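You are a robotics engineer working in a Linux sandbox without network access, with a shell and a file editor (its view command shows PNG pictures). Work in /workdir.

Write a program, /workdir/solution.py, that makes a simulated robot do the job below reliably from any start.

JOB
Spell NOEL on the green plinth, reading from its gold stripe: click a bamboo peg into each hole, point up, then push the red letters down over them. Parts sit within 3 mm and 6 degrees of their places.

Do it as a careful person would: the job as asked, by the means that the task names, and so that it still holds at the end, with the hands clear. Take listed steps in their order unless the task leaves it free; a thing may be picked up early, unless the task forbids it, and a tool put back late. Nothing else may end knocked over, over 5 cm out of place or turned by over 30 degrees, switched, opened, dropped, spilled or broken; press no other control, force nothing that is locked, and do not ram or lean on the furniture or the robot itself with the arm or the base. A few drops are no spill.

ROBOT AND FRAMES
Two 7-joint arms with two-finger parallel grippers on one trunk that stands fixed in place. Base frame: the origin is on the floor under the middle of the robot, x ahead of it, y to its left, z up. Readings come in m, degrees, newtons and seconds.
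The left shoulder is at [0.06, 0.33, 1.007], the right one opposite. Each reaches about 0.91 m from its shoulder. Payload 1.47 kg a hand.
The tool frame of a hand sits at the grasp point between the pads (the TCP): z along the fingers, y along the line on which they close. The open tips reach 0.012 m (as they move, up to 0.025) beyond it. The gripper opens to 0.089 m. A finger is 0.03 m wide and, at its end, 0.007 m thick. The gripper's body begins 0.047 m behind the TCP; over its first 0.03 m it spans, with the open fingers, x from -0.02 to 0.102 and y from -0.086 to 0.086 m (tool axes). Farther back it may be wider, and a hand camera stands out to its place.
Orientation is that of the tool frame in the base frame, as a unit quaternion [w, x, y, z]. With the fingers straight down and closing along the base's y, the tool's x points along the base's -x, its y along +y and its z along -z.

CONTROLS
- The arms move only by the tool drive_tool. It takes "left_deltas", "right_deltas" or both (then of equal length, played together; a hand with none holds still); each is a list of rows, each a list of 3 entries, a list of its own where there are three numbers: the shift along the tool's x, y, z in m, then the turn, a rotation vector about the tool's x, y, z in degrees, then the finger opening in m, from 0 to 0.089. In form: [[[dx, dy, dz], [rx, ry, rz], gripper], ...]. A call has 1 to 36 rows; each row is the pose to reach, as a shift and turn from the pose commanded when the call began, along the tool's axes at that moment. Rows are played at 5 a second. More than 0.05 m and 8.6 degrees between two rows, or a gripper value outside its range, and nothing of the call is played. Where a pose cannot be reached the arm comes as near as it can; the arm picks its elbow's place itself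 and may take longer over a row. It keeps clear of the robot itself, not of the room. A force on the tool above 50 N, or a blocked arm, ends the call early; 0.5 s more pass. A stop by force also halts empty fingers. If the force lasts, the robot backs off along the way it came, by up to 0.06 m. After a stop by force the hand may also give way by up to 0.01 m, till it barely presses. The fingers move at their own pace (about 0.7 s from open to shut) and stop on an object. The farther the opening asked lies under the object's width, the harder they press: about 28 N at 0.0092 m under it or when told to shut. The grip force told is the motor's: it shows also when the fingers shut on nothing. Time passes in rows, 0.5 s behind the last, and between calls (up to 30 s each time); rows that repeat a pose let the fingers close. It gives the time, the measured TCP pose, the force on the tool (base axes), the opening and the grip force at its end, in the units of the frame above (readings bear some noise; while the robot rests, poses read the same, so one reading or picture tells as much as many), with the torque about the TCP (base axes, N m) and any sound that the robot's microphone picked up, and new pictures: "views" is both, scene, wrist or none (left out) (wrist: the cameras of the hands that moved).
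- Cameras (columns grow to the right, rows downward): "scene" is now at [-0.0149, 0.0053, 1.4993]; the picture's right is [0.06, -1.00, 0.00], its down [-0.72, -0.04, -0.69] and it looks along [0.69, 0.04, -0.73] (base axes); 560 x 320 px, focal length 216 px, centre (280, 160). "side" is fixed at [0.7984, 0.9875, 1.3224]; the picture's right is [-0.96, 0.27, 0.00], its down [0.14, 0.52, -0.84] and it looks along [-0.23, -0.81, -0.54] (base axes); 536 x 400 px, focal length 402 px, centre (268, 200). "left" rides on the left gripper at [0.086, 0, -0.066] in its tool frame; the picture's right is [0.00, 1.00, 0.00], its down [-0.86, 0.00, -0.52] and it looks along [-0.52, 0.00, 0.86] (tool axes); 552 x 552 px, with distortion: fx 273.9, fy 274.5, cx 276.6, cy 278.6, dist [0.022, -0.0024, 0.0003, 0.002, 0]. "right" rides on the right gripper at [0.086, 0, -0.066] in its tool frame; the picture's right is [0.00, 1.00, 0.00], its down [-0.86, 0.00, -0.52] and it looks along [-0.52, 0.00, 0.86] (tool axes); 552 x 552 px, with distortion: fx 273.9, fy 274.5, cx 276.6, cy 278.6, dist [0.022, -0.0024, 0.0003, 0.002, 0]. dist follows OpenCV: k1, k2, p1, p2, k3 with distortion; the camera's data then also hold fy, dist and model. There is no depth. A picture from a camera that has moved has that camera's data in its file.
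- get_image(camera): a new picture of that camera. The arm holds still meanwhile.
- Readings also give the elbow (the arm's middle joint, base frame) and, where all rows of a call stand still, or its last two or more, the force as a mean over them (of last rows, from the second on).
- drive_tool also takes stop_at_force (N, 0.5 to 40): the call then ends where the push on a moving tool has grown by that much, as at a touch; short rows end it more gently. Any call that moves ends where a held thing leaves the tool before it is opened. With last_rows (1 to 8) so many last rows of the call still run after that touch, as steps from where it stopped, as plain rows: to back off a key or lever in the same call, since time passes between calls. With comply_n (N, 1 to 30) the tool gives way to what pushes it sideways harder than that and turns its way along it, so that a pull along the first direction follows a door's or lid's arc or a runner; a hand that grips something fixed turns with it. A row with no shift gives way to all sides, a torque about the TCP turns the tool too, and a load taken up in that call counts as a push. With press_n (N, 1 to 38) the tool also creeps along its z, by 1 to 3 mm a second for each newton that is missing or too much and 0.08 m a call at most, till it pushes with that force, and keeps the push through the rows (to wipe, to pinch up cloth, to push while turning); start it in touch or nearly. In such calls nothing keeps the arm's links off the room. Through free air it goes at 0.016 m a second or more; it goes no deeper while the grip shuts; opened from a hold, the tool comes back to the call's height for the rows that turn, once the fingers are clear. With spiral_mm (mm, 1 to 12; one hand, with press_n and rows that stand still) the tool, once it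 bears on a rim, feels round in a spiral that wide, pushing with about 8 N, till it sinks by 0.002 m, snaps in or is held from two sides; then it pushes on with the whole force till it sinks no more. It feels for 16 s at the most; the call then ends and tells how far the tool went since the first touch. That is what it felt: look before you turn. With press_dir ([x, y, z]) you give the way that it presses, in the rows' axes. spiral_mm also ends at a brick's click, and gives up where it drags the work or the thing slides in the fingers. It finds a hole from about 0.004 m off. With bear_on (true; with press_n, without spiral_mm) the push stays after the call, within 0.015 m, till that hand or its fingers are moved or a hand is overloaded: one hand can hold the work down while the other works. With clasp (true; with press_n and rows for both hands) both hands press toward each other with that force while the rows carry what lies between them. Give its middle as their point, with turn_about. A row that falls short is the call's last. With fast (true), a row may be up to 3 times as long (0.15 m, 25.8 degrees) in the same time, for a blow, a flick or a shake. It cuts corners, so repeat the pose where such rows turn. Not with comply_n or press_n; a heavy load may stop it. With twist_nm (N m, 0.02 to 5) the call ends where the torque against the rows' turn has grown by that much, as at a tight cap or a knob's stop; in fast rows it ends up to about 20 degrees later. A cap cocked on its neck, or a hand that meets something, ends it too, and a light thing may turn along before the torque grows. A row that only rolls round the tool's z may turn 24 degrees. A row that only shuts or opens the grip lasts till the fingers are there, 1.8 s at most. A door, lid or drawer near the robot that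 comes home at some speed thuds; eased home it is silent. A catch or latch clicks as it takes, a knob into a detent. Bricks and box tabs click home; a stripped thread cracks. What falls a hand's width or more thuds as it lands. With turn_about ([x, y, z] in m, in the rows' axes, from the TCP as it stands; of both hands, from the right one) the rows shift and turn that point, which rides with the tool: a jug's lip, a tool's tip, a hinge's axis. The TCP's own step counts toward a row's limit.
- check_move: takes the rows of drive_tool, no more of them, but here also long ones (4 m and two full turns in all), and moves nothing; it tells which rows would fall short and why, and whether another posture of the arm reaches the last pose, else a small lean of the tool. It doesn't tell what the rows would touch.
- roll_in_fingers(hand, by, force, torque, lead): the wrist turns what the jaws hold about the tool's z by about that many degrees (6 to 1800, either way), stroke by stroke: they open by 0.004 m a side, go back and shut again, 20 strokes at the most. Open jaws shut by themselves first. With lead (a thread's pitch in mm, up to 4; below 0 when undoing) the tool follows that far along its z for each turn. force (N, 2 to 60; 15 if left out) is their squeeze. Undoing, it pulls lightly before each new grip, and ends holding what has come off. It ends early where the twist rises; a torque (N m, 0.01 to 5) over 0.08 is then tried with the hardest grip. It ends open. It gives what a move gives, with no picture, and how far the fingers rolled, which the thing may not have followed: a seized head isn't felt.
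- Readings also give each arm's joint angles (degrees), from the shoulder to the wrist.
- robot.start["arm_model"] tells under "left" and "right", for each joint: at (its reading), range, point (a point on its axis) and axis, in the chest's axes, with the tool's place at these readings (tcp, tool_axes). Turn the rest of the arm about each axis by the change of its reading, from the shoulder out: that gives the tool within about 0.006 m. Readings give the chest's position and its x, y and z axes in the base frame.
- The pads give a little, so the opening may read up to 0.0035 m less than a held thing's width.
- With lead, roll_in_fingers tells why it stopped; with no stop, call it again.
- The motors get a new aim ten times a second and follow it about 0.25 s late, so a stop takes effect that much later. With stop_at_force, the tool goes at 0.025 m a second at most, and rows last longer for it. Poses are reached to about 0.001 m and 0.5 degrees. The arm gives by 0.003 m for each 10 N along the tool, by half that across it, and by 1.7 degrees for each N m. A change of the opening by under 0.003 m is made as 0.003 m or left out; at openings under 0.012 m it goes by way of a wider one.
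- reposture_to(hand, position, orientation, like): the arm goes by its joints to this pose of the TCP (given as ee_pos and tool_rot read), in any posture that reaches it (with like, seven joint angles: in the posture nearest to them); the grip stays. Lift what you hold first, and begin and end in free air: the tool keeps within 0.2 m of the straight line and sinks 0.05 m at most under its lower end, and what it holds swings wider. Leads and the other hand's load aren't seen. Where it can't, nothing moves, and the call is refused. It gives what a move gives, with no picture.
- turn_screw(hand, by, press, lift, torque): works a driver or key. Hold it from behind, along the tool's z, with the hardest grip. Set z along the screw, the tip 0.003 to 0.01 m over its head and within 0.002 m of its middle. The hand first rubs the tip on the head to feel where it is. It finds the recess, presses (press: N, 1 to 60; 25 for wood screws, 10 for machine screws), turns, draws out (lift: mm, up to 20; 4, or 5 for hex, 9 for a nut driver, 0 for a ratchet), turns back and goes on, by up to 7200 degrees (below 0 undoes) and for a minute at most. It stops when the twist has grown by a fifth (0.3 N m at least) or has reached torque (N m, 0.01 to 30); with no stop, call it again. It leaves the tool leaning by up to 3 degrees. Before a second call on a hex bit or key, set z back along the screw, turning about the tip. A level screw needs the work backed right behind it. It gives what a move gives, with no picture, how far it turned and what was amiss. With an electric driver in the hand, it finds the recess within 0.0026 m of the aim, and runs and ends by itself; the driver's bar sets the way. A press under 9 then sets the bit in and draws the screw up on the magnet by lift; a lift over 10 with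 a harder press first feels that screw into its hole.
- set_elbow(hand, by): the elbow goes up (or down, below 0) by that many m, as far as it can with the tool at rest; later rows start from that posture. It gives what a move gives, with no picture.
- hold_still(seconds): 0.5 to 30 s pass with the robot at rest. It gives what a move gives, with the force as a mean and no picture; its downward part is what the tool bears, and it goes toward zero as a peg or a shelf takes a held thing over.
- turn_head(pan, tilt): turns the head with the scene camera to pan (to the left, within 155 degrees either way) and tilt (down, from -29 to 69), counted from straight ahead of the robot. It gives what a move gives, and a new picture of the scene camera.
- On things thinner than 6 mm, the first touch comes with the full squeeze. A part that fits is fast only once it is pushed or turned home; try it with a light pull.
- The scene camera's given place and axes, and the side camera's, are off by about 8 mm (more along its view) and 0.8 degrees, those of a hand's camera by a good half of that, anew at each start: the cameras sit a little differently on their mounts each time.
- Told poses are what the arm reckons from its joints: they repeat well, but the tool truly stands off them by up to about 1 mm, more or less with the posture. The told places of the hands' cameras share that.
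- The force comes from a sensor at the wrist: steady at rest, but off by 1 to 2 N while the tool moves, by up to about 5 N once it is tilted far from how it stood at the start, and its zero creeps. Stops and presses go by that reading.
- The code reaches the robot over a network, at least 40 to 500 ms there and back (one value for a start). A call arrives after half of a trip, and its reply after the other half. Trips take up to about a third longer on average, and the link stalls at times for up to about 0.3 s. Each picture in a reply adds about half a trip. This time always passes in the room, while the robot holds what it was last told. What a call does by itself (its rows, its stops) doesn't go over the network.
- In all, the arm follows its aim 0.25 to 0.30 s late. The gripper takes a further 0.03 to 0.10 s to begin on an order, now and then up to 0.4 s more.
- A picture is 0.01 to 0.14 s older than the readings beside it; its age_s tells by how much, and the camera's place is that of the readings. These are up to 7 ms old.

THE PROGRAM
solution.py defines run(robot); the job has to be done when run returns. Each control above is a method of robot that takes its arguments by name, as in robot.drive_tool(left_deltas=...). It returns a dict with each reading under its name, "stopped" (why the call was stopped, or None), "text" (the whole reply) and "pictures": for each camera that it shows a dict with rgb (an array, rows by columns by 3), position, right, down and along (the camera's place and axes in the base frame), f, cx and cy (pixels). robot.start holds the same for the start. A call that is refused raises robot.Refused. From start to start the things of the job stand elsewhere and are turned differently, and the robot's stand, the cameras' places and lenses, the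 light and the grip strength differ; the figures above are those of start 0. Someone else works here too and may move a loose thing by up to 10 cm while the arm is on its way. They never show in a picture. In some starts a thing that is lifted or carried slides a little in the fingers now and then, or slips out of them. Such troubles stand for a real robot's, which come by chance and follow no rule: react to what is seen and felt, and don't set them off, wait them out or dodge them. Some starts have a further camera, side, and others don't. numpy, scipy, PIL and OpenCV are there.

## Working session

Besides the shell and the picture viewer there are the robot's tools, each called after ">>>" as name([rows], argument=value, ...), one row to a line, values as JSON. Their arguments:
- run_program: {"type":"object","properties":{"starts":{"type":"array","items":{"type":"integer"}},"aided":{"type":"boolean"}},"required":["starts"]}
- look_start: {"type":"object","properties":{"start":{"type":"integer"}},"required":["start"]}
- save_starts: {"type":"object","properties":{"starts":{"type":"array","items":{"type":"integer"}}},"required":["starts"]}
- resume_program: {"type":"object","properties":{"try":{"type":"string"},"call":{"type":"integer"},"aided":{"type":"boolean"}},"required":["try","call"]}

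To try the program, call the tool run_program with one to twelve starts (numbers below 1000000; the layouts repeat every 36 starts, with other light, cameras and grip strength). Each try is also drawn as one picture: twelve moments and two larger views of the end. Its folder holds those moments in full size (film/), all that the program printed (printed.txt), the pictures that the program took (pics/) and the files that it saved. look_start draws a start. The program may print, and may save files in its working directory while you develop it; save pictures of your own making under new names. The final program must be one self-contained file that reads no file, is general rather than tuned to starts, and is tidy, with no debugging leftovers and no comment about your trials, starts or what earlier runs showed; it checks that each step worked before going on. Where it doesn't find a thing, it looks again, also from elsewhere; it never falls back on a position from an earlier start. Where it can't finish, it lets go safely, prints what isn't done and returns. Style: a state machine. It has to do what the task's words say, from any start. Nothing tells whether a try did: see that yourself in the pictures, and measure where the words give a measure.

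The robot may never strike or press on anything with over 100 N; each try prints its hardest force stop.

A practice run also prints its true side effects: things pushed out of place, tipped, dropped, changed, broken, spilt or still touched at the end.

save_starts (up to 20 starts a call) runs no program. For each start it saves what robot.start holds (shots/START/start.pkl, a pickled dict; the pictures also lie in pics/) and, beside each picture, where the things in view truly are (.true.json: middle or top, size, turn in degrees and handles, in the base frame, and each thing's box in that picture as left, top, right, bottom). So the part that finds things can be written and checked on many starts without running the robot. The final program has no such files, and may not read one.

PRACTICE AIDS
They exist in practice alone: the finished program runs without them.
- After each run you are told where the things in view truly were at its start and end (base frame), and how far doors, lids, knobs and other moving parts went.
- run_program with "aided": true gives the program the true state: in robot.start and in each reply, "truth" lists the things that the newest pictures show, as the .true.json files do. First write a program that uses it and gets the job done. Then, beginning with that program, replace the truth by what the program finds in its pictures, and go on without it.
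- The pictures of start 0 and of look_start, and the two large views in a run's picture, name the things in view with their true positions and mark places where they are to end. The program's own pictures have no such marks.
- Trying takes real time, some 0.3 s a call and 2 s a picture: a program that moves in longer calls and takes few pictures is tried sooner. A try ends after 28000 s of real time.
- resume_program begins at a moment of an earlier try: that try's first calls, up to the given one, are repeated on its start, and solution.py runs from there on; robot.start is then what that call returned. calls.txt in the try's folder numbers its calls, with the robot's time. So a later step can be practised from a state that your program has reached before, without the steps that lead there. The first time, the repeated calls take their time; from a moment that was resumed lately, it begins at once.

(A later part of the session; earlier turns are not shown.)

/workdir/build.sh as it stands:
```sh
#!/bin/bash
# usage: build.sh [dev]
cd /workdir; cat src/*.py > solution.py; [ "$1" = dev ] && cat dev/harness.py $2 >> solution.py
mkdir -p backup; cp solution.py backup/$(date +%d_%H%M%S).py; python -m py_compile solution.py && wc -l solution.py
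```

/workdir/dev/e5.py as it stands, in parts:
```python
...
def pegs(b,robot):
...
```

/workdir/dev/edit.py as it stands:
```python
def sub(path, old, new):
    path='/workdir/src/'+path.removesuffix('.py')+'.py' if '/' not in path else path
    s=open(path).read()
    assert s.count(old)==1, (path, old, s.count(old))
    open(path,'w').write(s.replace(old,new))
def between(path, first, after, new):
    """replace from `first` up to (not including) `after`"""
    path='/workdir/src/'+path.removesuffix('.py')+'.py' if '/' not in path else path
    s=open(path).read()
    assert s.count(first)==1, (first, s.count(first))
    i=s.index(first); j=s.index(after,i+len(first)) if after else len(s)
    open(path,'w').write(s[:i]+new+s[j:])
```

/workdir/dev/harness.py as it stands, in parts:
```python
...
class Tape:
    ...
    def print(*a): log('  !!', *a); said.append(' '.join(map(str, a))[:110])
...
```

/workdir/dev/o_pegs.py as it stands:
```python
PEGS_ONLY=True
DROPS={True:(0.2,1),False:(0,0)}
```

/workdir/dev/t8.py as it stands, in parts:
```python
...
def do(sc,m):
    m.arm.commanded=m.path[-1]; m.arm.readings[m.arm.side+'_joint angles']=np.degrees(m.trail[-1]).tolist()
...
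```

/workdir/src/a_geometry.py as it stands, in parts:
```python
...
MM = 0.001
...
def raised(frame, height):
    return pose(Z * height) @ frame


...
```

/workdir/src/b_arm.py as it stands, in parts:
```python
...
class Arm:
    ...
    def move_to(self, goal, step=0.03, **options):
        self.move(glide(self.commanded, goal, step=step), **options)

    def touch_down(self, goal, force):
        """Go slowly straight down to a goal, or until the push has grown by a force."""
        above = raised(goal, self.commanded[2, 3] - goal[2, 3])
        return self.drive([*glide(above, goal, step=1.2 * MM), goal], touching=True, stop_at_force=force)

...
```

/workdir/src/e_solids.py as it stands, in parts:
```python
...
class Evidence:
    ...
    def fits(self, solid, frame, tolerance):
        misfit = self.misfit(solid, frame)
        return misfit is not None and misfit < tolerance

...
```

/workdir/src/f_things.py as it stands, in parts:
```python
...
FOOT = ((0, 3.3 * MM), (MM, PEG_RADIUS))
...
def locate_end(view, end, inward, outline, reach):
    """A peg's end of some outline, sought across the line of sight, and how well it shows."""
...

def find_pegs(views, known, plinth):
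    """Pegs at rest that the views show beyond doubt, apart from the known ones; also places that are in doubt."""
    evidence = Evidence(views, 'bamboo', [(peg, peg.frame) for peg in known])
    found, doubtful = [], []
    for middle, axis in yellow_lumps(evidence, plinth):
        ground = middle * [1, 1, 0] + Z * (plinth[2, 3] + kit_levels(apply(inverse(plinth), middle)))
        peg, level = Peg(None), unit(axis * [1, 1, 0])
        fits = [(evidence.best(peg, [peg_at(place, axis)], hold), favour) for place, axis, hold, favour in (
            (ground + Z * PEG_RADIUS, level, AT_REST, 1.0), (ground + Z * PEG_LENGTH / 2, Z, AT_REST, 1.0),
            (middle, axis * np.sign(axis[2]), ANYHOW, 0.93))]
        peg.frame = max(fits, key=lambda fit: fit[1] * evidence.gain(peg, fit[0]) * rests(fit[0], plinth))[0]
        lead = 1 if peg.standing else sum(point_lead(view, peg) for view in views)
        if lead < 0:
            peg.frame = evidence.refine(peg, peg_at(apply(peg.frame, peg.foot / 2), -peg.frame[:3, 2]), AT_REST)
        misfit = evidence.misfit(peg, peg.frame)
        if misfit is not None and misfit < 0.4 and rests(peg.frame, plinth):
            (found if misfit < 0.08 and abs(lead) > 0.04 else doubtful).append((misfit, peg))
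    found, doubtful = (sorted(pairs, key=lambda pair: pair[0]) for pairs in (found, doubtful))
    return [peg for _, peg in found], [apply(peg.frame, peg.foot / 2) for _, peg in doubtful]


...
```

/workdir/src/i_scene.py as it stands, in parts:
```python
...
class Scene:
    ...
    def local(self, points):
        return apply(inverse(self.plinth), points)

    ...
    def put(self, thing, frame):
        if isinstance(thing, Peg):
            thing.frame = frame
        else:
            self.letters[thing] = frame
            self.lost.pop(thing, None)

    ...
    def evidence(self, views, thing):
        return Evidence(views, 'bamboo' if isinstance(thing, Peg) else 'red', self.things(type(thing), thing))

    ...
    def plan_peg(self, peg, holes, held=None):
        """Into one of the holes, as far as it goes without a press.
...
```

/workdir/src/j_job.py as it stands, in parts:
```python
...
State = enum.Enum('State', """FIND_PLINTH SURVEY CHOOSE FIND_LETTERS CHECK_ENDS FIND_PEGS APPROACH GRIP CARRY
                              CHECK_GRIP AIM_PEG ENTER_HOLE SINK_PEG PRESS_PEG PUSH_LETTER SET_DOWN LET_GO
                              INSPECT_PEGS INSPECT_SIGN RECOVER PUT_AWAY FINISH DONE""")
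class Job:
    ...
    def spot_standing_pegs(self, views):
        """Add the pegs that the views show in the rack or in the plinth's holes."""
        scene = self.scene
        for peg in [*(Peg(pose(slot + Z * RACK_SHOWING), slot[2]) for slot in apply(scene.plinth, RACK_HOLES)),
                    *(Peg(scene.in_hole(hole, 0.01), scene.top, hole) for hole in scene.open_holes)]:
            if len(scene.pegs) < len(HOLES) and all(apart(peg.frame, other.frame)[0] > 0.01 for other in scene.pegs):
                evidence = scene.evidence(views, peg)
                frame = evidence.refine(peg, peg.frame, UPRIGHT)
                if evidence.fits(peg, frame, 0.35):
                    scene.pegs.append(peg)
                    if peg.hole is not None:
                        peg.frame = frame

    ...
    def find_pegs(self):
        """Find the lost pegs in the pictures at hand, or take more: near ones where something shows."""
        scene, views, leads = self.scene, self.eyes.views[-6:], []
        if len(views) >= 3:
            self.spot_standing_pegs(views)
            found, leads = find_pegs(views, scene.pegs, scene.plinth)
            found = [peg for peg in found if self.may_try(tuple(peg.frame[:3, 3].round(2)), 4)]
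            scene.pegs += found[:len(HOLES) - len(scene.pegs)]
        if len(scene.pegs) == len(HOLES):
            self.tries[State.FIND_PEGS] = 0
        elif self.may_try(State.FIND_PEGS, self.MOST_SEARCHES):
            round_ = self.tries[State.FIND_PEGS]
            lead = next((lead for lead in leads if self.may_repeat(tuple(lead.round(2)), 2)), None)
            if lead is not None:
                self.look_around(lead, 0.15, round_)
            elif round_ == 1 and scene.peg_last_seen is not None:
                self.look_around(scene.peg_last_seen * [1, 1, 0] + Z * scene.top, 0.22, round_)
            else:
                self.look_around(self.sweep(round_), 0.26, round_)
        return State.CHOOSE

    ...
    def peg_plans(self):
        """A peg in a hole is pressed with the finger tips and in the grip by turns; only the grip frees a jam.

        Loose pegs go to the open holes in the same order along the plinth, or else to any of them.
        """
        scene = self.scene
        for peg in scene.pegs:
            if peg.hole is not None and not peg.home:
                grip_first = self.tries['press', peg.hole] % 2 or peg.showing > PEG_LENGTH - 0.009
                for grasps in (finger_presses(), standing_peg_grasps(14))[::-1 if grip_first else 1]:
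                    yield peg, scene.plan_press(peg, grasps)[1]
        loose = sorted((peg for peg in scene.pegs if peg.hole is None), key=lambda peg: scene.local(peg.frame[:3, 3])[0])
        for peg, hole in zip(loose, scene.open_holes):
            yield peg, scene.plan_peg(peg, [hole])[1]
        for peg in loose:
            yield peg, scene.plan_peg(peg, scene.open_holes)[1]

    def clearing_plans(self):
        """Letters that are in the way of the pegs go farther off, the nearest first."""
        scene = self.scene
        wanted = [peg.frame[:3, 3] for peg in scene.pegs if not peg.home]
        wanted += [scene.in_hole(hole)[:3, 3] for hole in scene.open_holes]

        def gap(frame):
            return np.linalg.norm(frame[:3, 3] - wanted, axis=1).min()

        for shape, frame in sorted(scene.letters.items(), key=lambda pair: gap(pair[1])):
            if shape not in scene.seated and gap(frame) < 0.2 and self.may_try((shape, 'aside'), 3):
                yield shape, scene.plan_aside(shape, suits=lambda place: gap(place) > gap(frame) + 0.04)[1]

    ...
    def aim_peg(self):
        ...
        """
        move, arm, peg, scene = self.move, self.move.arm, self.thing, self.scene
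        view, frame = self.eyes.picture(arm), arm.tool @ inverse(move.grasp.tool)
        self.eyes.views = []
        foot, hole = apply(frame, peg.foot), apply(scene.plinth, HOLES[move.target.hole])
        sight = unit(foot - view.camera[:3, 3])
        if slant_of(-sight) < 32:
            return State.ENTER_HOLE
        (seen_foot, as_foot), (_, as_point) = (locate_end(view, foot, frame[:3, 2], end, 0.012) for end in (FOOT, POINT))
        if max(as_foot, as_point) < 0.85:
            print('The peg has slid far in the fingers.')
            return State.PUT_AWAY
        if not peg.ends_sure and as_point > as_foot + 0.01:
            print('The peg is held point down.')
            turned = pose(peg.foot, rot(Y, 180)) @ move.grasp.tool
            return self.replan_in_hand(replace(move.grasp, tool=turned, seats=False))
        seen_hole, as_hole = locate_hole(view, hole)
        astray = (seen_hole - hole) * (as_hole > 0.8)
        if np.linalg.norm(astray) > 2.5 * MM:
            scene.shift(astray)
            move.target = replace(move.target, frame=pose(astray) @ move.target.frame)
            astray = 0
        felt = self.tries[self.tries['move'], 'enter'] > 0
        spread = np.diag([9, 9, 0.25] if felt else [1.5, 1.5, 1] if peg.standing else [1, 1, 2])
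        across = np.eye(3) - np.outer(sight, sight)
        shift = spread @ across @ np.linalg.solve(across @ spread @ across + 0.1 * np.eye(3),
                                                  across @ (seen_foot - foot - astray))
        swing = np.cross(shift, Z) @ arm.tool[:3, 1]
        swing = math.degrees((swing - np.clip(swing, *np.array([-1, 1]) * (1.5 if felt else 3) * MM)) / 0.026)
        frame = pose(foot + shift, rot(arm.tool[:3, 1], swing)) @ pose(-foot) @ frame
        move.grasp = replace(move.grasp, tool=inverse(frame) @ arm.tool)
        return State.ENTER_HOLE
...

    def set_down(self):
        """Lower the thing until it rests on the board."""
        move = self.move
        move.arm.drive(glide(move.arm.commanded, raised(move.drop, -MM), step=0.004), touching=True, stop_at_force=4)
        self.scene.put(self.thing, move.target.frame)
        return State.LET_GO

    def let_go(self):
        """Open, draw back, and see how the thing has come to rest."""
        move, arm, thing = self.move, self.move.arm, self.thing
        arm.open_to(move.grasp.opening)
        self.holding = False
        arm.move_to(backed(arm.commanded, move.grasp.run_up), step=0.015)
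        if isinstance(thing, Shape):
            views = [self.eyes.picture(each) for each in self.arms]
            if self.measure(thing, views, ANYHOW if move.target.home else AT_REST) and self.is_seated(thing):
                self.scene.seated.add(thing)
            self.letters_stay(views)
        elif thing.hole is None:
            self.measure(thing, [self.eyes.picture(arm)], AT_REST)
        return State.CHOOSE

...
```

```bash
cd /workdir/dev && cat > p.py <<'EOF'
from edit import *
between('j_job', "        (seen_foot, as_foot), (_, as_point)", "        seen_hole, as_hole", """        seen_foot, as_foot = locate_end(view, foot, frame[:3, 2], FOOT, 0.012)
        if as_foot < 0.82:
            print('The peg has slid far in the fingers.')
            return State.PUT_AWAY
""")
sub('j_job', "[9, 9, 0.25] if felt else [1.5, 1.5, 1] if peg.standing else [1, 1, 2])", "[9, 9, 0.25] if felt else [1.5, 1.5, 1])")
sub('j_job', """                if evidence.fits(peg, frame, 0.35):
                    scene.pegs.append(peg)""", """                if evidence.fits(peg, frame, 0.35) and np.linalg.norm((frame - peg.frame)[:2, 3]) < 3 * MM:
                    scene.pegs.append(peg)""")
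sub('j_job', "found, leads = find_pegs(views, scene.pegs, scene.plinth)", "found, leads = find_pegs(views, scene.pegs, scene.plinth, min(self.tries[State.FIND_PEGS] / 4, 1))")
sub('f_things', '''def find_pegs(views, known, plinth):
    """Pegs at rest that the views show beyond doubt, apart from the known ones; also places that are in doubt."""''', '''def find_pegs(views, known, plinth, leniency):
    """Pegs at rest that the views show, apart from the known ones, and places that are in doubt.

    With a leniency that grows from 0 to 1, less clear a sight of a peg will do.
    """''')
sub('f_things', "            (found if misfit < 0.08 and abs(lead) > 0.04 else doubtful).append((misfit, peg))",
"""            clear = misfit < 0.08 + 0.22 * leniency and abs(lead) > 0.04 - 0.035 * leniency
            (found if clear else doubtful).append((misfit, peg))""")
sub('j_job', """        Loose pegs go to the open holes in the same order along the plinth, or else to any of them.
""", """        Stray pegs come next.  Those in the rack go to the open holes in the same order, or else to any of them.
""")
between('j_job', "        loose = sorted((peg for peg in scene.pegs if peg.hole is None)", "    def clearing_plans", """        loose = sorted((peg for peg in scene.pegs if peg.hole is None), key=lambda peg: scene.local(peg.frame[:3, 3])[0])
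        choices = [(peg, scene.open_holes) for peg in loose if peg.rim is None]
        choices += [(peg, [hole]) for peg, hole in zip(loose, scene.open_holes) if peg.rim is not None]
        choices += [(peg, scene.open_holes) for peg in loose if peg.rim is not None]
        for peg, holes in choices:
            yield peg, scene.plan_peg(peg, holes)[1]

""")
between('j_job', "    def set_down(self):", "    def let_go", '''    def set_down(self):
        """Lower the thing until it rests on the board."""
        move, arm = self.move, self.move.arm
        arm.move_to(raised(move.drop, 0.012), step=0.006, stop_at_force=4)
        arm.touch_down(raised(move.drop, -3 * MM), 2.5)
        self.scene.put(self.thing, move.target.frame)
        return State.LET_GO

''')
EOF
python3 p.py && cd .. && ./build.sh dev dev/o_pegs.py && cat dev/t8.py | head -40
```

```text
2492 solution.py
from lib import *
def make(s):
    rd=dict(start(s)); arms=[Arm(None,rd,h) for h in('left','right')]; sc=Scene(arms); sc.set_plinth(true_plinth(s)); th,_=truth(s)
    sc.clutter=Relief(0).plus([apply(sc.plinth,CL)])
    for k in LETTERS:
        t=th['tall letter '+k.name.lower()]; z=t['centre'][2]
        rest=np.eye(3) if z>.8 else (rot(Y,90*FL) if z>.77 else rot(X,90*FL))
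        sc.put(k,pose(t['centre'],rot(Z,t['yaw'])@rest))
    sc.pegs=[Peg(sc.plinth@pose(h+Z*.026),.764) for h in RACK_HOLES]
    return sc
CL=np.load('dev/cl.npy'); FL=1
def desc(m): 
    f=lambda T:'%d/%d'%(slant_of(-T[:3,2]),m.arm.model.roll(T))
    return f"{m.arm.side[0]}{'' if m.grasp.seats else 'W'}:{f(m.pick)}>{f(m.drop)}"
def do(sc,m):
    m.arm.commanded=m.path[-1]; m.arm.readings[m.arm.side+'_joint angles']=np.degrees(m.trail[-1]).tolist()
if __name__=='__main__':
  FL=int(sys.argv[2]) if len(sys.argv)>2 else 1
  for s in eval(sys.argv[1]):
    sc=make(s); out=[]; t0=time.time()
    if FL==1:
      for i,p in enumerate(sc.pegs):
        c,m=sc.plan_peg(p,[i])
        if m: p.frame,p.hole,p.rim=m.target.frame,i,.776; do(sc,m); out.append(f"{c:.1f}{desc(m) if c>3 else m.arm.side[0]}")
        else: out.append('FAIL')
      print(s,'pegs %.1fs'%(time.time()-t0),*out,end=' | ')
    for i,p in enumerate(sc.pegs): p.frame,p.rim=sc.plinth@pose(HOLES[i]+Z*.02),.776
    out=[]; t0=time.time()
    for n in range(12):
        todo=[k for k in LETTERS if k not in sc.seated]
        if not todo: break
        pl=[(*sc.plan_letter(k,False),k) for k in todo]; c,m,k=min(pl,key=lambda p:p[0])
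        if c>=4: pl=[(*sc.plan_letter(k,True),k) for k in todo]; c,m,k=min(pl,key=lambda p:p[0])
        if not m: out.append('FAIL '+''.join(k.name for k in todo)); break
        do(sc,m); out.append(f"{k.name}{c:.1f}"+(desc(m) if c>4 else '')+(f"^{slant_of(m.target.frame[:3,2]):.0f}" if m.target.home else '*'))
        if m.target.home: sc.seated.add(k); sc.put(k,sc.seats(k)[0])
        else: sc.put(k,m.target.frame)
    print(s,'%.1fs'%(time.time()-t0),*out,flush=True)
```

```bash
cd /workdir && sed -i 's/arm.touch_down(raised(move.drop, -3 \* MM), 2.5)/arm.touch_down(raised(move.drop, -3 * MM), 3)/' src/j_job.py && cat > dev/o_pegs.py <<'EOF'
PEGS_ONLY=True
DROPS={True:(0.35,1),False:(0,0)}
EOF
./build.sh dev dev/o_pegs.py && head -20 dev/lib.py && (nohup python3 dev/t8.py 'range(36)' > /tmp/t8.out 2>&1 &) ; sleep 45; cat /tmp/t8.out
```

```text
2492 solution.py
import glob,sys,os,pickle,time
sys.path.insert(0,'/workdir'); sys.path.insert(0,'/workdir/dev')
for _f in sorted(glob.glob('/workdir/src/*.py')): exec(compile(open(_f).read(),_f,'exec'))
from view import mont
os.chdir('/workdir')
from dump import truth
def start(s): return pickle.load(open(f'/workdir/shots/{s}/start.pkl','rb'))
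def true_plinth(s):
    th,p=truth(s); return pose([p[3][0]+.12,p[3][1],.776],rot(Z,-90))
def load(tag):
    d=pickle.load(open(glob.glob(f'runs/{tag}*/shots.pkl')[0],'rb')); V=[]
    arms=None
    for s in d['shots']:
        if arms is None:
            rd=dict(s['rd']); arms={h:Arm(None,rd,h) for h in('left','right')}
            for h in arms: arms[h].mount_error=d['mounts'][h]
        rd.update(s['rd']); v=View(s['pic'],list(arms.values()),arms.get(s['cam'])); v.tag=s['tag']; V.append(v)
    return d,V
SETS=['012_start0']+['013_start%d'%s for s in(46,49,57,58,61,68)]
def crop(v,c,r=.08,size=220,gamma=.7):
0 pegs 0.3s 0.6l 0.3l 0.3l 0.3l 0.5l 0.8l FAIL | 0 6.4s N1.5^0 O1.9^0 E7.3r:14/-13>75/-102* E2.8^5 L9.6lW:0/-94>0/-67* L7.2lW:44/-90>45/-98* L2.8^0
1 pegs 0.3s 0.6l 0.3l 0.4l 0.8l 1.2l 0.6r 0.3r | 1 2.4s O1.9^0 E2.5^0 N4.2rW:0/-81>0/-102* N2.1^0 L5.3lW:0/-125>0/-54* L3.0^0
2 pegs 0.3s 0.4l 0.3l 0.3l 0.3l 0.5l 0.3l 0.3l | 2 1.3s E0.8^0 O0.9^0 N1.5^0 L2.3^0
3 pegs 0.3s 0.5l 0.3l 0.3l 0.3l 0.5l 0.4l 0.3l | 3 1.1s E0.9^0 O1.1^0 N1.7^0 L1.9^0
4 pegs 0.5s 0.6l 0.3l 0.3l 0.3l 0.6l 0.4l 1.4l | 4 1.3s E0.9^0 O0.9^0 N1.1^0 L1.3^0
5 pegs 0.3s 0.6l 0.3l 0.4l 0.4l 0.7l 0.8r 0.4r | 5 3.6s O1.5^0 N4.4rW:0/83>0/-107* N2.0^0 L4.8l:0/126>0/-64* L1.9^0 E7.8rW:30/-119>59/-89* E3.3^0
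6 pegs 0.6s 0.5l 0.3l 0.5l 0.6l 0.6l 1.6l 0.6l | 6 1.1s O0.9^0 N0.9^0 L1.2^0 E1.4^0
7 pegs 0.4s 0.5l 0.5l 0.5l 0.4l 0.5l 0.5l 0.4l | 7 1.0s O0.9^0 N0.9^0 E1.2^0 L1.4^0
8 pegs 0.3s 0.5l 0.3l 0.3l 0.3l 0.5l 0.3l 0.3l | 8 1.2s N1.0^0 O1.4^0 E1.3^0 L1.3^0
9 pegs 0.3s 0.5l 0.3l 0.3l 0.3l 0.5l 0.5r 0.3r | 9 1.7s O1.3^0 N1.2^0 E1.6^0 L4.0lW:15/-100>15/-17* L1.2^0
10 pegs 0.3s 0.6l 0.3l 0.3l 0.3l 0.5l 0.3l 0.4l | 10 2.3s E0.8^0 L1.0^0 O5.6lW:30/22>59/73* O1.0^0 N8.6rW:15/-23>15/-92* N4.9rW:30/-73>59/-105* N1.2^0
11 pegs 0.6s 0.5l 0.3l 0.6l 1.5l 4.0l:0/29>0/-109 4.2r:0/-62>0/-145 0.4r | 11 3.1s O0.7^0 E1.7^0 N3.7* N0.9^0 L4.1lW:15/53>15/39* L1.2^0
12 pegs 0.4s 2.0l 0.6l 0.4l 0.4l 0.6l 0.5r 0.3r | 12 1.2s O0.9^0 N1.1^0 L2.9^0 E5.8rW:30/113>59/104* E1.4^0
13 pegs 0.5s 0.8l 1.3l 0.4l 0.3l 0.5l 0.3l 0.3l | 13 1.1s O0.8^0 L1.2^0 E3.5^0 N5.4rW:29/-107>59/-82* N1.2^0
14 pegs 0.3s 0.5l 0.3l 0.3l 0.3l 0.6l 0.3l 0.3l | 14 1.2s E0.8^0 N1.3^0 O1.4^0 L2.0^0
15 pegs 0.3s 0.4l 0.3l 0.3l 0.3l 0.5l 0.6r 0.3r | 15 1.8s O1.1^0 E1.4^0 L3.1^0 N3.6* N1.2^0
16 pegs 0.3s 0.5l 0.3l 0.3l 0.3l 0.5l 0.3l 0.3l | 16 1.2s N1.0^0 O1.1^0 L1.2^0 E1.4^0
17 pegs 0.3s 0.5l 0.3l 0.3l 0.3l 0.5l 0.4l 0.3l | 17 1.2s E0.9^0 O1.3^0 L2.0^0 N2.4^0
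18 pegs 0.7s 0.7l 0.3l 0.3l 0.3l 0.7l 0.6l 0.9r | 18 1.1s N0.9^0 O0.7^0 E1.1^0 L1.3^0
```

>>> run_program(starts=[0,1,3,5,7,9,11,15,21,24,31,34], aided=true)

```text
start 0: the program ran to its end; ended at 481 s after 294 calls; force stops 0; side effects: none; picture: runs/026_start0/film.png
truly, at the start (base frame, m): tall letter n middle [0.651, -0.025, 0.807], turned 6.0 degrees; tall letter o middle [0.586, 0.346, 0.807], turned 178.0 degrees; tall letter e middle [0.642, -0.332, 0.775], turned -15.0 degrees; tall letter l middle [0.658, 0.57, 0.755], turned -164.0 degrees; bamboo peg middle [0.625, 0.25, 0.771], turned -90.0 degrees; bamboo peg middle [0.625, 0.21, 0.771], turned -90.0 degrees; bamboo peg middle [0.625, 0.17, 0.771], turned -90.0 degrees; bamboo peg middle [0.625, 0.13, 0.771], turned -90.0 degrees; bamboo peg middle [0.625, 0.09, 0.771], turned -90.0 degrees; bamboo peg middle [0.625, 0.05, 0.771], turned -90.0 degrees; bamboo peg middle [0.625, 0.01, 0.771], turned -90.0 degrees; sign kit board middle [0.685, 0.13, 0.752], turned -90.0 degrees
truly, at the end (base frame, m): tall letter n middle [0.619, -0.107, 0.807], turned 0.0 degrees; tall letter o middle [0.586, 0.346, 0.807], turned 178.0 degrees; tall letter e middle [0.642, -0.332, 0.775], turned -15.0 degrees; tall letter l middle [0.658, 0.57, 0.755], turned -164.0 degrees; bamboo peg middle [0.745, 0.278, 0.776], turned -89.0 degrees; bamboo peg middle [0.745, 0.228, 0.776], turned -89.0 degrees; bamboo peg middle [0.745, 0.171, 0.776], turned -88.0 degrees; bamboo peg middle [0.745, 0.109, 0.776], turned -88.0 degrees; bamboo peg middle [0.745, 0.077, 0.776], turned -86.0 degrees; bamboo peg middle [0.745, 0.029, 0.776], turned -89.0 degrees; bamboo peg middle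 [0.746, -0.012, 0.776], turned -85.0 degrees
truly, parts that move: second pink pin box lid turns from 0 (shut) to 95 (open) degrees: -0 at the start, -0 to -0 on the way, -0 at the end
t=481 calls=294 CARRY: forced drop | Not done: the N is not on its pegs; the O is not on its pegs; the E is not on its pegs; the L is not on its pe

start 1: the program ran to its end; ended at 506 s after 301 calls; force stops 0; side effects: none; picture: runs/026_start1/film.png
truly, at the start (base frame, m): tall letter n middle [0.724, -0.32, 0.807], turned 9.0 degrees; tall letter o middle [0.692, 0.259, 0.807], turned 171.0 degrees; tall letter e middle [0.606, -0.282, 0.807], turned 152.0 degrees; tall letter l middle [0.584, 0.381, 0.807], turned 149.0 degrees; bamboo peg middle [0.625, 0.15, 0.771], turned -90.0 degrees; bamboo peg middle [0.625, 0.11, 0.771], turned -90.0 degrees; bamboo peg middle [0.625, 0.07, 0.771], turned -90.0 degrees; bamboo peg middle [0.625, 0.03, 0.771], turned -90.0 degrees; bamboo peg middle [0.625, -0.01, 0.771], turned -90.0 degrees; bamboo peg middle [0.625, -0.05, 0.771], turned -90.0 degrees; bamboo peg middle [0.625, -0.09, 0.771], turned -90.0 degrees
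truly, at the end (base frame, m): tall letter n middle [0.724, -0.32, 0.807], turned 9.0 degrees; tall letter o middle [0.692, 0.259, 0.807], turned 171.0 degrees; tall letter e middle [0.607, -0.281, 0.807], turned 150.0 degrees; tall letter l middle [0.584, 0.381, 0.807], turned 149.0 degrees; bamboo peg middle [0.746, 0.178, 0.776], turned -87.0 degrees; bamboo peg middle [0.746, 0.128, 0.776], turned -89.0 degrees; bamboo peg middle [0.746, 0.071, 0.776], turned -90.0 degrees; bamboo peg middle [0.746, 0.009, 0.776], turned -93.0 degrees; bamboo peg middle [0.746, -0.023, 0.776], turned -89.0 degrees; bamboo peg middle [0.746, -0.112, 0.776], turned -165.0 degrees; bamboo peg middle [0.746, -0.071, 0.776], turned -92.0 degrees
truly, parts that move: second pink pin box lid turns from 0 (shut) to 95 (open) degrees: -0 at the start, -0 to -0 on the way, -0 at the end
t=506 calls=301 CARRY: forced drop | Not done: the N is not on its pegs; the O is not on its pegs; the E is not on its pegs; the L is not on its pe

start 3: the program ran to its end; ended at 472 s after 276 calls; force stops 0; side effects: none; picture: runs/026_start3/film.png
truly, at the start (base frame, m): tall letter n middle [0.54, -0.29, 0.807], turned -107.0 degrees; tall letter o middle [0.686, 0.391, 0.807], turned -52.0 degrees; tall letter e middle [0.647, -0.29, 0.807], turned -50.0 degrees; tall letter l middle [0.586, 0.301, 0.807], turned -95.0 degrees; bamboo peg middle [0.525, 0.15, 0.771], turned -90.0 degrees; bamboo peg middle [0.525, 0.11, 0.771], turned -90.0 degrees; bamboo peg middle [0.525, 0.07, 0.771], turned -90.0 degrees; bamboo peg middle [0.525, 0.03, 0.771], turned -90.0 degrees; bamboo peg middle [0.525, -0.01, 0.771], turned -90.0 degrees; bamboo peg middle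 [0.525, -0.05, 0.771], turned -90.0 degrees; bamboo peg middle [0.525, -0.09, 0.771], turned -90.0 degrees; sign kit board middle [0.585, 0.03, 0.752], turned -90.0 degrees; sign plinth middle [0.645, 0.03, 0.764], turned -90.0 degrees
truly, at the end (base frame, m): tall letter n middle [0.54, -0.29, 0.807], turned -107.0 degrees; tall letter o middle [0.686, 0.391, 0.807], turned -52.0 degrees; tall letter e middle [0.647, -0.29, 0.807], turned -50.0 degrees; tall letter l middle [0.586, 0.301, 0.807], turned -95.0 degrees; bamboo peg middle [0.645, 0.179, 0.776], turned -87.0 degrees; bamboo peg middle [0.645, 0.129, 0.776], turned -90.0 degrees; bamboo peg middle [0.645, 0.072, 0.776], turned -88.0 degrees; bamboo peg middle [0.669, -0.011, 0.78], turned -135.0 degrees; bamboo peg middle [0.644, -0.111, 0.776], turned -94.0 degrees; bamboo peg middle [0.645, -0.022, 0.776], turned -90.0 degrees; bamboo peg middle [0.644, -0.07, 0.776], turned -90.0 degrees
truly, parts that move: second pink pin box lid turns from 0 (shut) to 95 (open) degrees: -0 at the start, -0 to -0 on the way, -0 at the end
t=472 calls=276 CARRY: forced drop | The peg has slid far in the fingers. | The peg has slid far in the fingers. | Not done: no peg is clicked into hole 4; the N is not on its pegs; the O is not on its pegs; the E is not on i

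start 5: the program ran to its end; ended at 546 s after 303 calls; force stops 0; side effects: none; picture: runs/026_start5/film.png
truly, at the start (base frame, m): tall letter n middle [0.601, -0.258, 0.807], turned -179.0 degrees; tall letter o middle [0.774, 0.372, 0.807], turned 129.0 degrees; tall letter e middle [0.638, -0.364, 0.755], turned 155.0 degrees; tall letter l middle [0.691, 0.316, 0.807], turned 124.0 degrees; bamboo peg middle [0.625, 0.2, 0.771], turned -90.0 degrees; bamboo peg middle [0.625, 0.16, 0.771], turned -90.0 degrees; bamboo peg middle [0.625, 0.12, 0.771], turned -90.0 degrees; bamboo peg middle [0.625, 0.08, 0.771], turned -90.0 degrees; bamboo peg middle [0.625, 0.04, 0.771], turned -90.0 degrees; bamboo peg middle [0.625, 0.0, 0.771], turned -90.0 degrees; bamboo peg middle [0.625, -0.04, 0.771], turned -90.0 degrees; sign kit board middle [0.685, 0.08, 0.752], turned -90.0 degrees; sign plinth middle [0.745, 0.08, 0.764], turned -90.0 degrees
truly, at the end (base frame, m): tall letter n middle [0.601, -0.258, 0.807], turned -179.0 degrees; tall letter o middle [0.62, -0.154, 0.807], turned 90.0 degrees; tall letter e middle [0.638, -0.364, 0.755], turned 155.0 degrees; tall letter l middle [0.663, 0.405, 0.807], turned 120.0 degrees; bamboo peg middle [0.746, 0.227, 0.776], turned -88.0 degrees; bamboo peg middle [0.929, 0.217, 0.744], turned -167.0 degrees; bamboo peg middle [0.746, 0.12, 0.776], turned -89.0 degrees; bamboo peg middle [0.745, 0.058, 0.776], turned -88.0 degrees; bamboo peg middle [0.745, 0.026, 0.776], turned -28.0 degrees; bamboo peg middle [0.745, -0.022, 0.776], turned -91.0 degrees; bamboo peg middle [0.745, -0.063, 0.776], turned -90.0 degrees
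t=546 calls=303 CARRY: forced drop | CARRY: the left hand did not get there (stopped in row 4 (left hand): the held thing left the tool; the comman | Not done: no peg is clicked into hole 2; the N is not on its pegs; the O is not on its pegs; the E is not on i

start 7: the program ran to its end; ended at 483 s after 286 calls; force stops 0; side effects: none; picture: runs/026_start7/film.png
truly, at the start (base frame, m): tall letter n middle [0.47, 0.16, 0.807], turned 82.0 degrees; tall letter o middle [0.682, 0.457, 0.807], turned 72.0 degrees; tall letter e middle [0.665, -0.047, 0.807], turned -166.0 degrees; tall letter l middle [0.53, 0.472, 0.807], turned -19.0 degrees; bamboo peg middle [0.525, 0.3, 0.771], turned -90.0 degrees; bamboo peg middle [0.525, 0.26, 0.771], turned -90.0 degrees; bamboo peg middle [0.525, 0.22, 0.771], turned -90.0 degrees; bamboo peg middle [0.525, 0.18, 0.771], turned -90.0 degrees; bamboo peg middle [0.525, 0.14, 0.771], turned -90.0 degrees; bamboo peg middle [0.525, 0.1, 0.771], turned -90.0 degrees; bamboo peg middle [0.525, 0.06, 0.771], turned -90.0 degrees; sign kit board middle [0.585, 0.18, 0.752], turned -90.0 degrees; sign plinth middle [0.645, 0.18, 0.764], turned -90.0 degrees
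truly, at the end (base frame, m): tall letter n middle [0.47, 0.16, 0.807], turned 82.0 degrees; tall letter o middle [0.682, 0.457, 0.807], turned 72.0 degrees; tall letter e middle [0.665, -0.047, 0.807], turned -166.0 degrees; tall letter l middle [0.53, 0.472, 0.807], turned -19.0 degrees; bamboo peg middle [0.644, 0.329, 0.777], turned -78.0 degrees; bamboo peg middle [0.644, 0.279, 0.776], turned -89.0 degrees; bamboo peg middle [0.644, 0.222, 0.776], turned -89.0 degrees; bamboo peg middle [0.644, 0.16, 0.776], turned -88.0 degrees; bamboo peg middle [0.644, 0.128, 0.776], turned -44.0 degrees; bamboo peg middle [0.644, 0.08, 0.776], turned -71.0 degrees; bamboo peg middle [0.644, 0.039, 0.776], turned -89.0 degrees
t=483 calls=286 CARRY: forced drop | Not done: the N is not on its pegs; the O is not on its pegs; the E is not on its pegs; the L is not on its pe

start 9: the program ran to its end; ended at 470 s after 278 calls; force stops 0; side effects: none; picture: runs/026_start9/film.png
truly, at the start (base frame, m): tall letter n middle [0.544, -0.202, 0.807], turned -53.0 degrees; tall letter o middle [0.74, 0.248, 0.807], turned -19.0 degrees; tall letter e middle [0.656, -0.231, 0.807], turned 171.0 degrees; tall letter l middle [0.56, 0.288, 0.807], turned 171.0 degrees; bamboo peg middle [0.575, 0.15, 0.771], turned -90.0 degrees; bamboo peg middle [0.575, 0.11, 0.771], turned -90.0 degrees; bamboo peg middle [0.575, 0.07, 0.771], turned -90.0 degrees; bamboo peg middle [0.575, 0.03, 0.771], turned -90.0 degrees; bamboo peg middle [0.575, -0.01, 0.771], turned -90.0 degrees; bamboo peg middle [0.575, -0.05, 0.771], turned -90.0 degrees; bamboo peg middle [0.575, -0.09, 0.771], turned -90.0 degrees; sign kit board middle [0.635, 0.03, 0.752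], turned -90.0 degrees; sign plinth middle [0.695, 0.03, 0.764], turned -90.0 degrees; foam number three middle [0.908, -0.255, 0.762], turned 114.0 degrees; round template middle [0.904, -0.238, 0.74], turned -90.0 degrees
truly, at the end (base frame, m): tall letter n middle [0.544, -0.202, 0.807], turned -53.0 degrees; tall letter o middle [0.74, 0.248, 0.807], turned -19.0 degrees; tall letter e middle [0.656, -0.231, 0.807], turned 171.0 degrees; tall letter l middle [0.56, 0.288, 0.807], turned 171.0 degrees; bamboo peg middle [0.696, 0.178, 0.776], turned -72.0 degrees; bamboo peg middle [0.696, 0.128, 0.776], turned -89.0 degrees; bamboo peg middle [0.696, 0.071, 0.776], turned -88.0 degrees; bamboo peg middle [0.696, 0.009, 0.776], turned -88.0 degrees; bamboo peg middle [0.696, -0.023, 0.776], turned -89.0 degrees; bamboo peg middle [0.696, -0.071, 0.776], turned -75.0 degrees; bamboo peg middle [0.696, -0.112, 0.776], turned -92.0 degrees
truly, parts that move: second pink pin box lid turns from 0 (shut) to 95 (open) degrees: -0 at the start, -0 to -0 on the way, -0 at the end
t=470 calls=278 CARRY: forced drop | Not done: the N is not on its pegs; the O is not on its pegs; the E is not on its pegs; the L is not on its pe

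start 11: the program ran to its end; ended at 466 s after 276 calls; force stops 0; side effects: none; picture: runs/026_start11/film.png
truly, at the start (base frame, m): tall letter n middle [0.742, -0.212, 0.807], turned 134.0 degrees; tall letter o middle [0.536, 0.031, 0.807], turned 89.0 degrees; tall letter e middle [0.616, -0.224, 0.807], turned 147.0 degrees; tall letter l middle [0.727, 0.371, 0.807], turned 141.0 degrees; bamboo peg middle [0.575, 0.2, 0.771], turned -90.0 degrees; bamboo peg middle [0.575, 0.16, 0.771], turned -90.0 degrees; bamboo peg middle [0.575, 0.12, 0.771], turned -90.0 degrees; bamboo peg middle [0.575, 0.08, 0.771], turned -90.0 degrees; bamboo peg middle [0.575, 0.04, 0.771], turned -90.0 degrees; bamboo peg middle [0.575, 0.0, 0.771], turned -90.0 degrees; bamboo peg middle [0.575, -0.04, 0.771], turned -90.0 degrees; sign kit board middle [0.635, 0.08, 0.752], turned -90.0 degrees; sign plinth middle [0.695, 0.08, 0.764], turned -90.0 degrees
truly, at the end (base frame, m): tall letter n middle [0.742, -0.212, 0.807], turned 134.0 degrees; tall letter o middle [0.536, 0.031, 0.807], turned 89.0 degrees; tall letter e middle [0.616, -0.224, 0.807], turned 147.0 degrees; tall letter l middle [0.727, 0.371, 0.807], turned 141.0 degrees; bamboo peg middle [0.695, 0.228, 0.776], turned -89.0 degrees; bamboo peg middle [0.695, 0.178, 0.776], turned -88.0 degrees; bamboo peg middle [0.695, 0.121, 0.776], turned -89.0 degrees; bamboo peg middle [0.695, 0.059, 0.776], turned -89.0 degrees; bamboo peg middle [0.696, 0.027, 0.776], turned 19.0 degrees; bamboo peg middle [0.696, -0.021, 0.776], turned 178.0 degrees; bamboo peg middle [0.696, -0.062, 0.776], turned -93.0 degrees
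t=466 calls=276 CARRY: forced drop | CARRY: the left hand did not get there (stopped in row 7 (left hand): the held thing left the tool; the comman | Not done: the N is not on its pegs; the O is not on its pegs; the E is not on its pegs; the L is not on its pe

start 15: the program ran to its end; ended at 504 s after 273 calls; force stops 0; side effects: none; picture: runs/026_start15/film.png
truly, at the start (base frame, m): tall letter n middle [0.577, -0.249, 0.807], turned 43.0 degrees; tall letter o middle [0.554, 0.368, 0.807], turned 127.0 degrees; tall letter e middle [0.68, -0.236, 0.807], turned -152.0 degrees; tall letter l middle [0.637, 0.269, 0.807], turned 39.0 degrees; bamboo peg middle [0.575, 0.15, 0.771], turned -90.0 degrees; bamboo peg middle [0.575, 0.11, 0.771], turned -90.0 degrees; bamboo peg middle [0.575, 0.07, 0.771], turned -90.0 degrees; bamboo peg middle [0.575, 0.03, 0.771], turned -90.0 degrees; bamboo peg middle [0.575, -0.01, 0.771], turned -90.0 degrees; bamboo peg middle [0.575, -0.05, 0.771], turned -90.0 degrees; bamboo peg middle [0.575, -0.09, 0.771], turned -90.0 degrees; sign kit board middle [0.635, 0.03, 0.752], turned -90.0 degrees; sign plinth middle [0.695, 0.03, 0.764], turned -90.0 degrees; letter x template middle [0.829, 0.393, 0.741], turned -90.0 degrees; letter y template middle [0.864, 0.35, 0.74], turned -90.0 degrees; number one template middle [0.902, 0.216, 0.74], turned -90.0 degrees
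truly, at the end (base frame, m): tall letter n middle [0.577, -0.249, 0.807], turned 44.0 degrees; tall letter o middle [0.554, 0.368, 0.807], turned 127.0 degrees; tall letter e middle [0.68, -0.236, 0.807], turned -152.0 degrees; tall letter l middle [0.637, 0.269, 0.807], turned 39.0 degrees; bamboo peg middle [0.696, 0.178, 0.776], turned -89.0 degrees; bamboo peg middle [0.696, 0.128, 0.776], turned -98.0 degrees; bamboo peg middle [0.695, 0.071, 0.776], turned -88.0 degrees; bamboo peg middle [0.695, 0.009, 0.776], turned -89.0 degrees; bamboo peg middle [0.695, -0.023, 0.776], turned -90.0 degrees; bamboo peg middle [0.695, -0.071, 0.776], turned -72.0 degrees; bamboo peg middle [0.695, -0.112, 0.776], turned -92.0 degrees
truly, parts that move: second pink pin box lid turns from 0 (shut) to 95 (open) degrees: -0 at the start, -0 to -0 on the way, -0 at the end
t=504 calls=273 CARRY: forced drop | Not done: the N is not on its pegs; the O is not on its pegs; the E is not on its pegs; the L is not on its pe

start 21: the program ran to its end; ended at 643 s after 318 calls; force stops 0; side effects: none; picture: runs/026_start21/film.png
truly, at the start (base frame, m): tall letter n middle [0.705, -0.284, 0.807], turned -98.0 degrees; tall letter o middle [0.641, 0.247, 0.807], turned 56.0 degrees; tall letter e middle [0.721, -0.096, 0.807], turned 89.0 degrees; tall letter l middle [0.712, 0.309, 0.807], turned -79.0 degrees; bamboo peg middle [0.675, 0.15, 0.771], turned -90.0 degrees; bamboo peg middle [0.675, 0.11, 0.771], turned -90.0 degrees; bamboo peg middle [0.675, 0.07, 0.771], turned -90.0 degrees; bamboo peg middle [0.675, 0.03, 0.771], turned -90.0 degrees; bamboo peg middle [0.675, -0.01, 0.771], turned -90.0 degrees; bamboo peg middle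 [0.675, -0.05, 0.771], turned -90.0 degrees; bamboo peg middle [0.675, -0.09, 0.771], turned -90.0 degrees; sign kit board middle [0.735, 0.03, 0.752], turned -90.0 degrees
truly, at the end (base frame, m): tall letter n middle [0.705, -0.284, 0.807], turned -98.0 degrees; tall letter o middle [0.642, 0.247, 0.807], turned 56.0 degrees; tall letter e middle [0.762, -0.206, 0.807], turned 61.0 degrees; tall letter l middle [0.713, 0.309, 0.807], turned -79.0 degrees; bamboo peg middle [0.795, 0.179, 0.776], turned -103.0 degrees; bamboo peg middle [0.795, 0.129, 0.776], turned -84.0 degrees; bamboo peg middle [0.795, 0.072, 0.776], turned -87.0 degrees; bamboo peg middle [0.795, 0.01, 0.777], turned -87.0 degrees; bamboo peg middle [0.795, -0.022, 0.778], turned -89.0 degrees; bamboo peg middle [0.795, -0.07, 0.776], turned -91.0 degrees; bamboo peg middle [0.795, -0.111, 0.778], turned -63.0 degrees
t=642 calls=318 CARRY: forced drop | Not done: the N is not on its pegs; the O is not on its pegs; the E is not on its pegs; the L is not on its pe

start 24: the program ran to its end; ended at 564 s after 304 calls; force stops 0; side effects: none; picture: runs/026_start24/film.png
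truly, at the start (base frame, m): tall letter n middle [0.787, -0.181, 0.807], turned 136.0 degrees; tall letter o middle [0.676, 0.176, 0.807], turned 76.0 degrees; tall letter e middle [0.701, -0.153, 0.807], turned 171.0 degrees; tall letter l middle [0.666, 0.354, 0.807], turned -100.0 degrees; bamboo peg middle [0.625, 0.25, 0.771], turned -90.0 degrees; bamboo peg middle [0.625, 0.21, 0.771], turned -90.0 degrees; bamboo peg middle [0.625, 0.17, 0.771], turned -90.0 degrees; bamboo peg middle [0.625, 0.13, 0.771], turned -90.0 degrees; bamboo peg middle [0.625, 0.09, 0.771], turned -90.0 degrees; bamboo peg middle [0.625, 0.05, 0.771], turned -90.0 degrees; bamboo peg middle [0.625, 0.01, 0.771], turned -90.0 degrees; sign kit board middle [0.685, 0.13, 0.752], turned -90.0 degrees
truly, at the end (base frame, m): tall letter n middle [0.787, -0.181, 0.807], turned 136.0 degrees; tall letter o middle [0.676, 0.176, 0.807], turned 76.0 degrees; tall letter e middle [0.701, -0.153, 0.807], turned 171.0 degrees; tall letter l middle [0.666, 0.354, 0.807], turned -100.0 degrees; bamboo peg middle [0.746, 0.278, 0.776], turned -89.0 degrees; bamboo peg middle [0.746, 0.228, 0.776], turned -103.0 degrees; bamboo peg middle [0.746, 0.171, 0.776], turned -87.0 degrees; bamboo peg middle [0.746, 0.109, 0.776], turned -102.0 degrees; bamboo peg middle [0.746, 0.077, 0.776], turned -88.0 degrees; bamboo peg middle [0.746, 0.029, 0.777], turned -91.0 degrees; bamboo peg middle [0.746, -0.012, 0.776], turned -70.0 degrees
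t=564 calls=304 CARRY: forced drop | Not done: the N is not on its pegs; the O is not on its pegs; the E is not on its pegs; the L is not on its pe

start 31: the program ran to its end; ended at 529 s after 306 calls; force stops 0; side effects: none; picture: runs/026_start31/film.png
truly, at the start (base frame, m): tall letter n middle [0.736, -0.248, 0.807], turned -175.0 degrees; tall letter o middle [0.534, 0.157, 0.807], turned -73.0 degrees; tall letter e middle [0.62, -0.288, 0.807], turned -133.0 degrees; tall letter l middle [0.729, 0.381, 0.807], turned 105.0 degrees; bamboo peg middle [0.575, 0.2, 0.771], turned -90.0 degrees; bamboo peg middle [0.575, 0.16, 0.771], turned -90.0 degrees; bamboo peg middle [0.575, 0.12, 0.771], turned -90.0 degrees; bamboo peg middle [0.575, 0.08, 0.771], turned -90.0 degrees; bamboo peg middle [0.575, 0.04, 0.771], turned -90.0 degrees; bamboo peg middle [0.575, 0.0, 0.771], turned -90.0 degrees; bamboo peg middle [0.575, -0.04, 0.771], turned -90.0 degrees; sign kit board middle [0.635, 0.08, 0.752], turned -90.0 degrees; sign plinth middle [0.695, 0.08, 0.764], turned -90.0 degrees
truly, at the end (base frame, m): tall letter n middle [0.736, -0.248, 0.807], turned -175.0 degrees; tall letter o middle [0.571, 0.406, 0.807], turned -30.0 degrees; tall letter e middle [0.62, -0.288, 0.807], turned -133.0 degrees; tall letter l middle [0.729, 0.381, 0.807], turned 105.0 degrees; bamboo peg middle [0.696, 0.227, 0.776], turned -163.0 degrees; bamboo peg middle [0.635, 0.173, 0.756], turned -90.0 degrees; bamboo peg middle [0.695, 0.12, 0.776], turned -89.0 degrees; bamboo peg middle [0.695, 0.058, 0.776], turned 180.0 degrees; bamboo peg middle [0.695, 0.026, 0.776], turned -89.0 degrees; bamboo peg middle [0.695, -0.022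, 0.776], turned -88.0 degrees; bamboo peg middle [0.695, -0.063, 0.776], turned -91.0 degrees
t=528 calls=306 CARRY: forced drop | Not done: no peg is clicked into hole 2; the N is not on its pegs; the O is not on its pegs; the E is not on i

start 34: the program ran to its end; ended at 676 s after 372 calls; force stops 0; side effects: none; picture: runs/026_start34/film.png
truly, at the start (base frame, m): tall letter n middle [0.578, -0.07, 0.807], turned 71.0 degrees; tall letter o middle [0.586, 0.383, 0.807], turned 125.0 degrees; tall letter e middle [0.673, 0.008, 0.807], turned 105.0 degrees; tall letter l middle [0.679, 0.373, 0.807], turned -162.0 degrees; bamboo peg middle [0.625, 0.2, 0.771], turned -90.0 degrees; bamboo peg middle [0.625, 0.16, 0.771], turned -90.0 degrees; bamboo peg middle [0.625, 0.12, 0.771], turned -90.0 degrees; bamboo peg middle [0.625, 0.08, 0.771], turned -90.0 degrees; bamboo peg middle [0.625, 0.04, 0.771], turned -90.0 degrees; bamboo peg middle [0.625, 0.0, 0.771], turned -90.0 degrees; bamboo peg middle [0.625, -0.04, 0.771], turned -90.0 degrees; sign kit board middle [0.685, 0.08, 0.752], turned -90.0 degrees; sign plinth middle [0.745, 0.08, 0.764], turned -90.0 degrees
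truly, at the end (base frame, m): tall letter n middle [0.619, -0.156, 0.807], turned 60.0 degrees; tall letter o middle [0.586, 0.383, 0.807], turned 125.0 degrees; tall letter e middle [0.708, -0.154, 0.807], turned 90.0 degrees; tall letter l middle [0.679, 0.373, 0.807], turned -162.0 degrees; bamboo peg middle [0.745, 0.228, 0.776], turned -89.0 degrees; bamboo peg middle [0.745, 0.178, 0.776], turned -87.0 degrees; bamboo peg middle [0.745, 0.121, 0.776], turned -88.0 degrees; bamboo peg middle [0.745, 0.059, 0.776], turned -90.0 degrees; bamboo peg middle [0.745, 0.027, 0.776], turned -89.0 degrees; bamboo peg middle [0.746, -0.062, 0.776], turned 69.0 degrees; bamboo peg middle [0.745, -0.021, 0.776], turned -89.0 degrees
t=676 calls=372 CARRY: forced drop | The peg does not go into its hole. | Not done: the N is not on its pegs; the O is not on its pegs; the E is not on its pegs; the L is not on its pe
```

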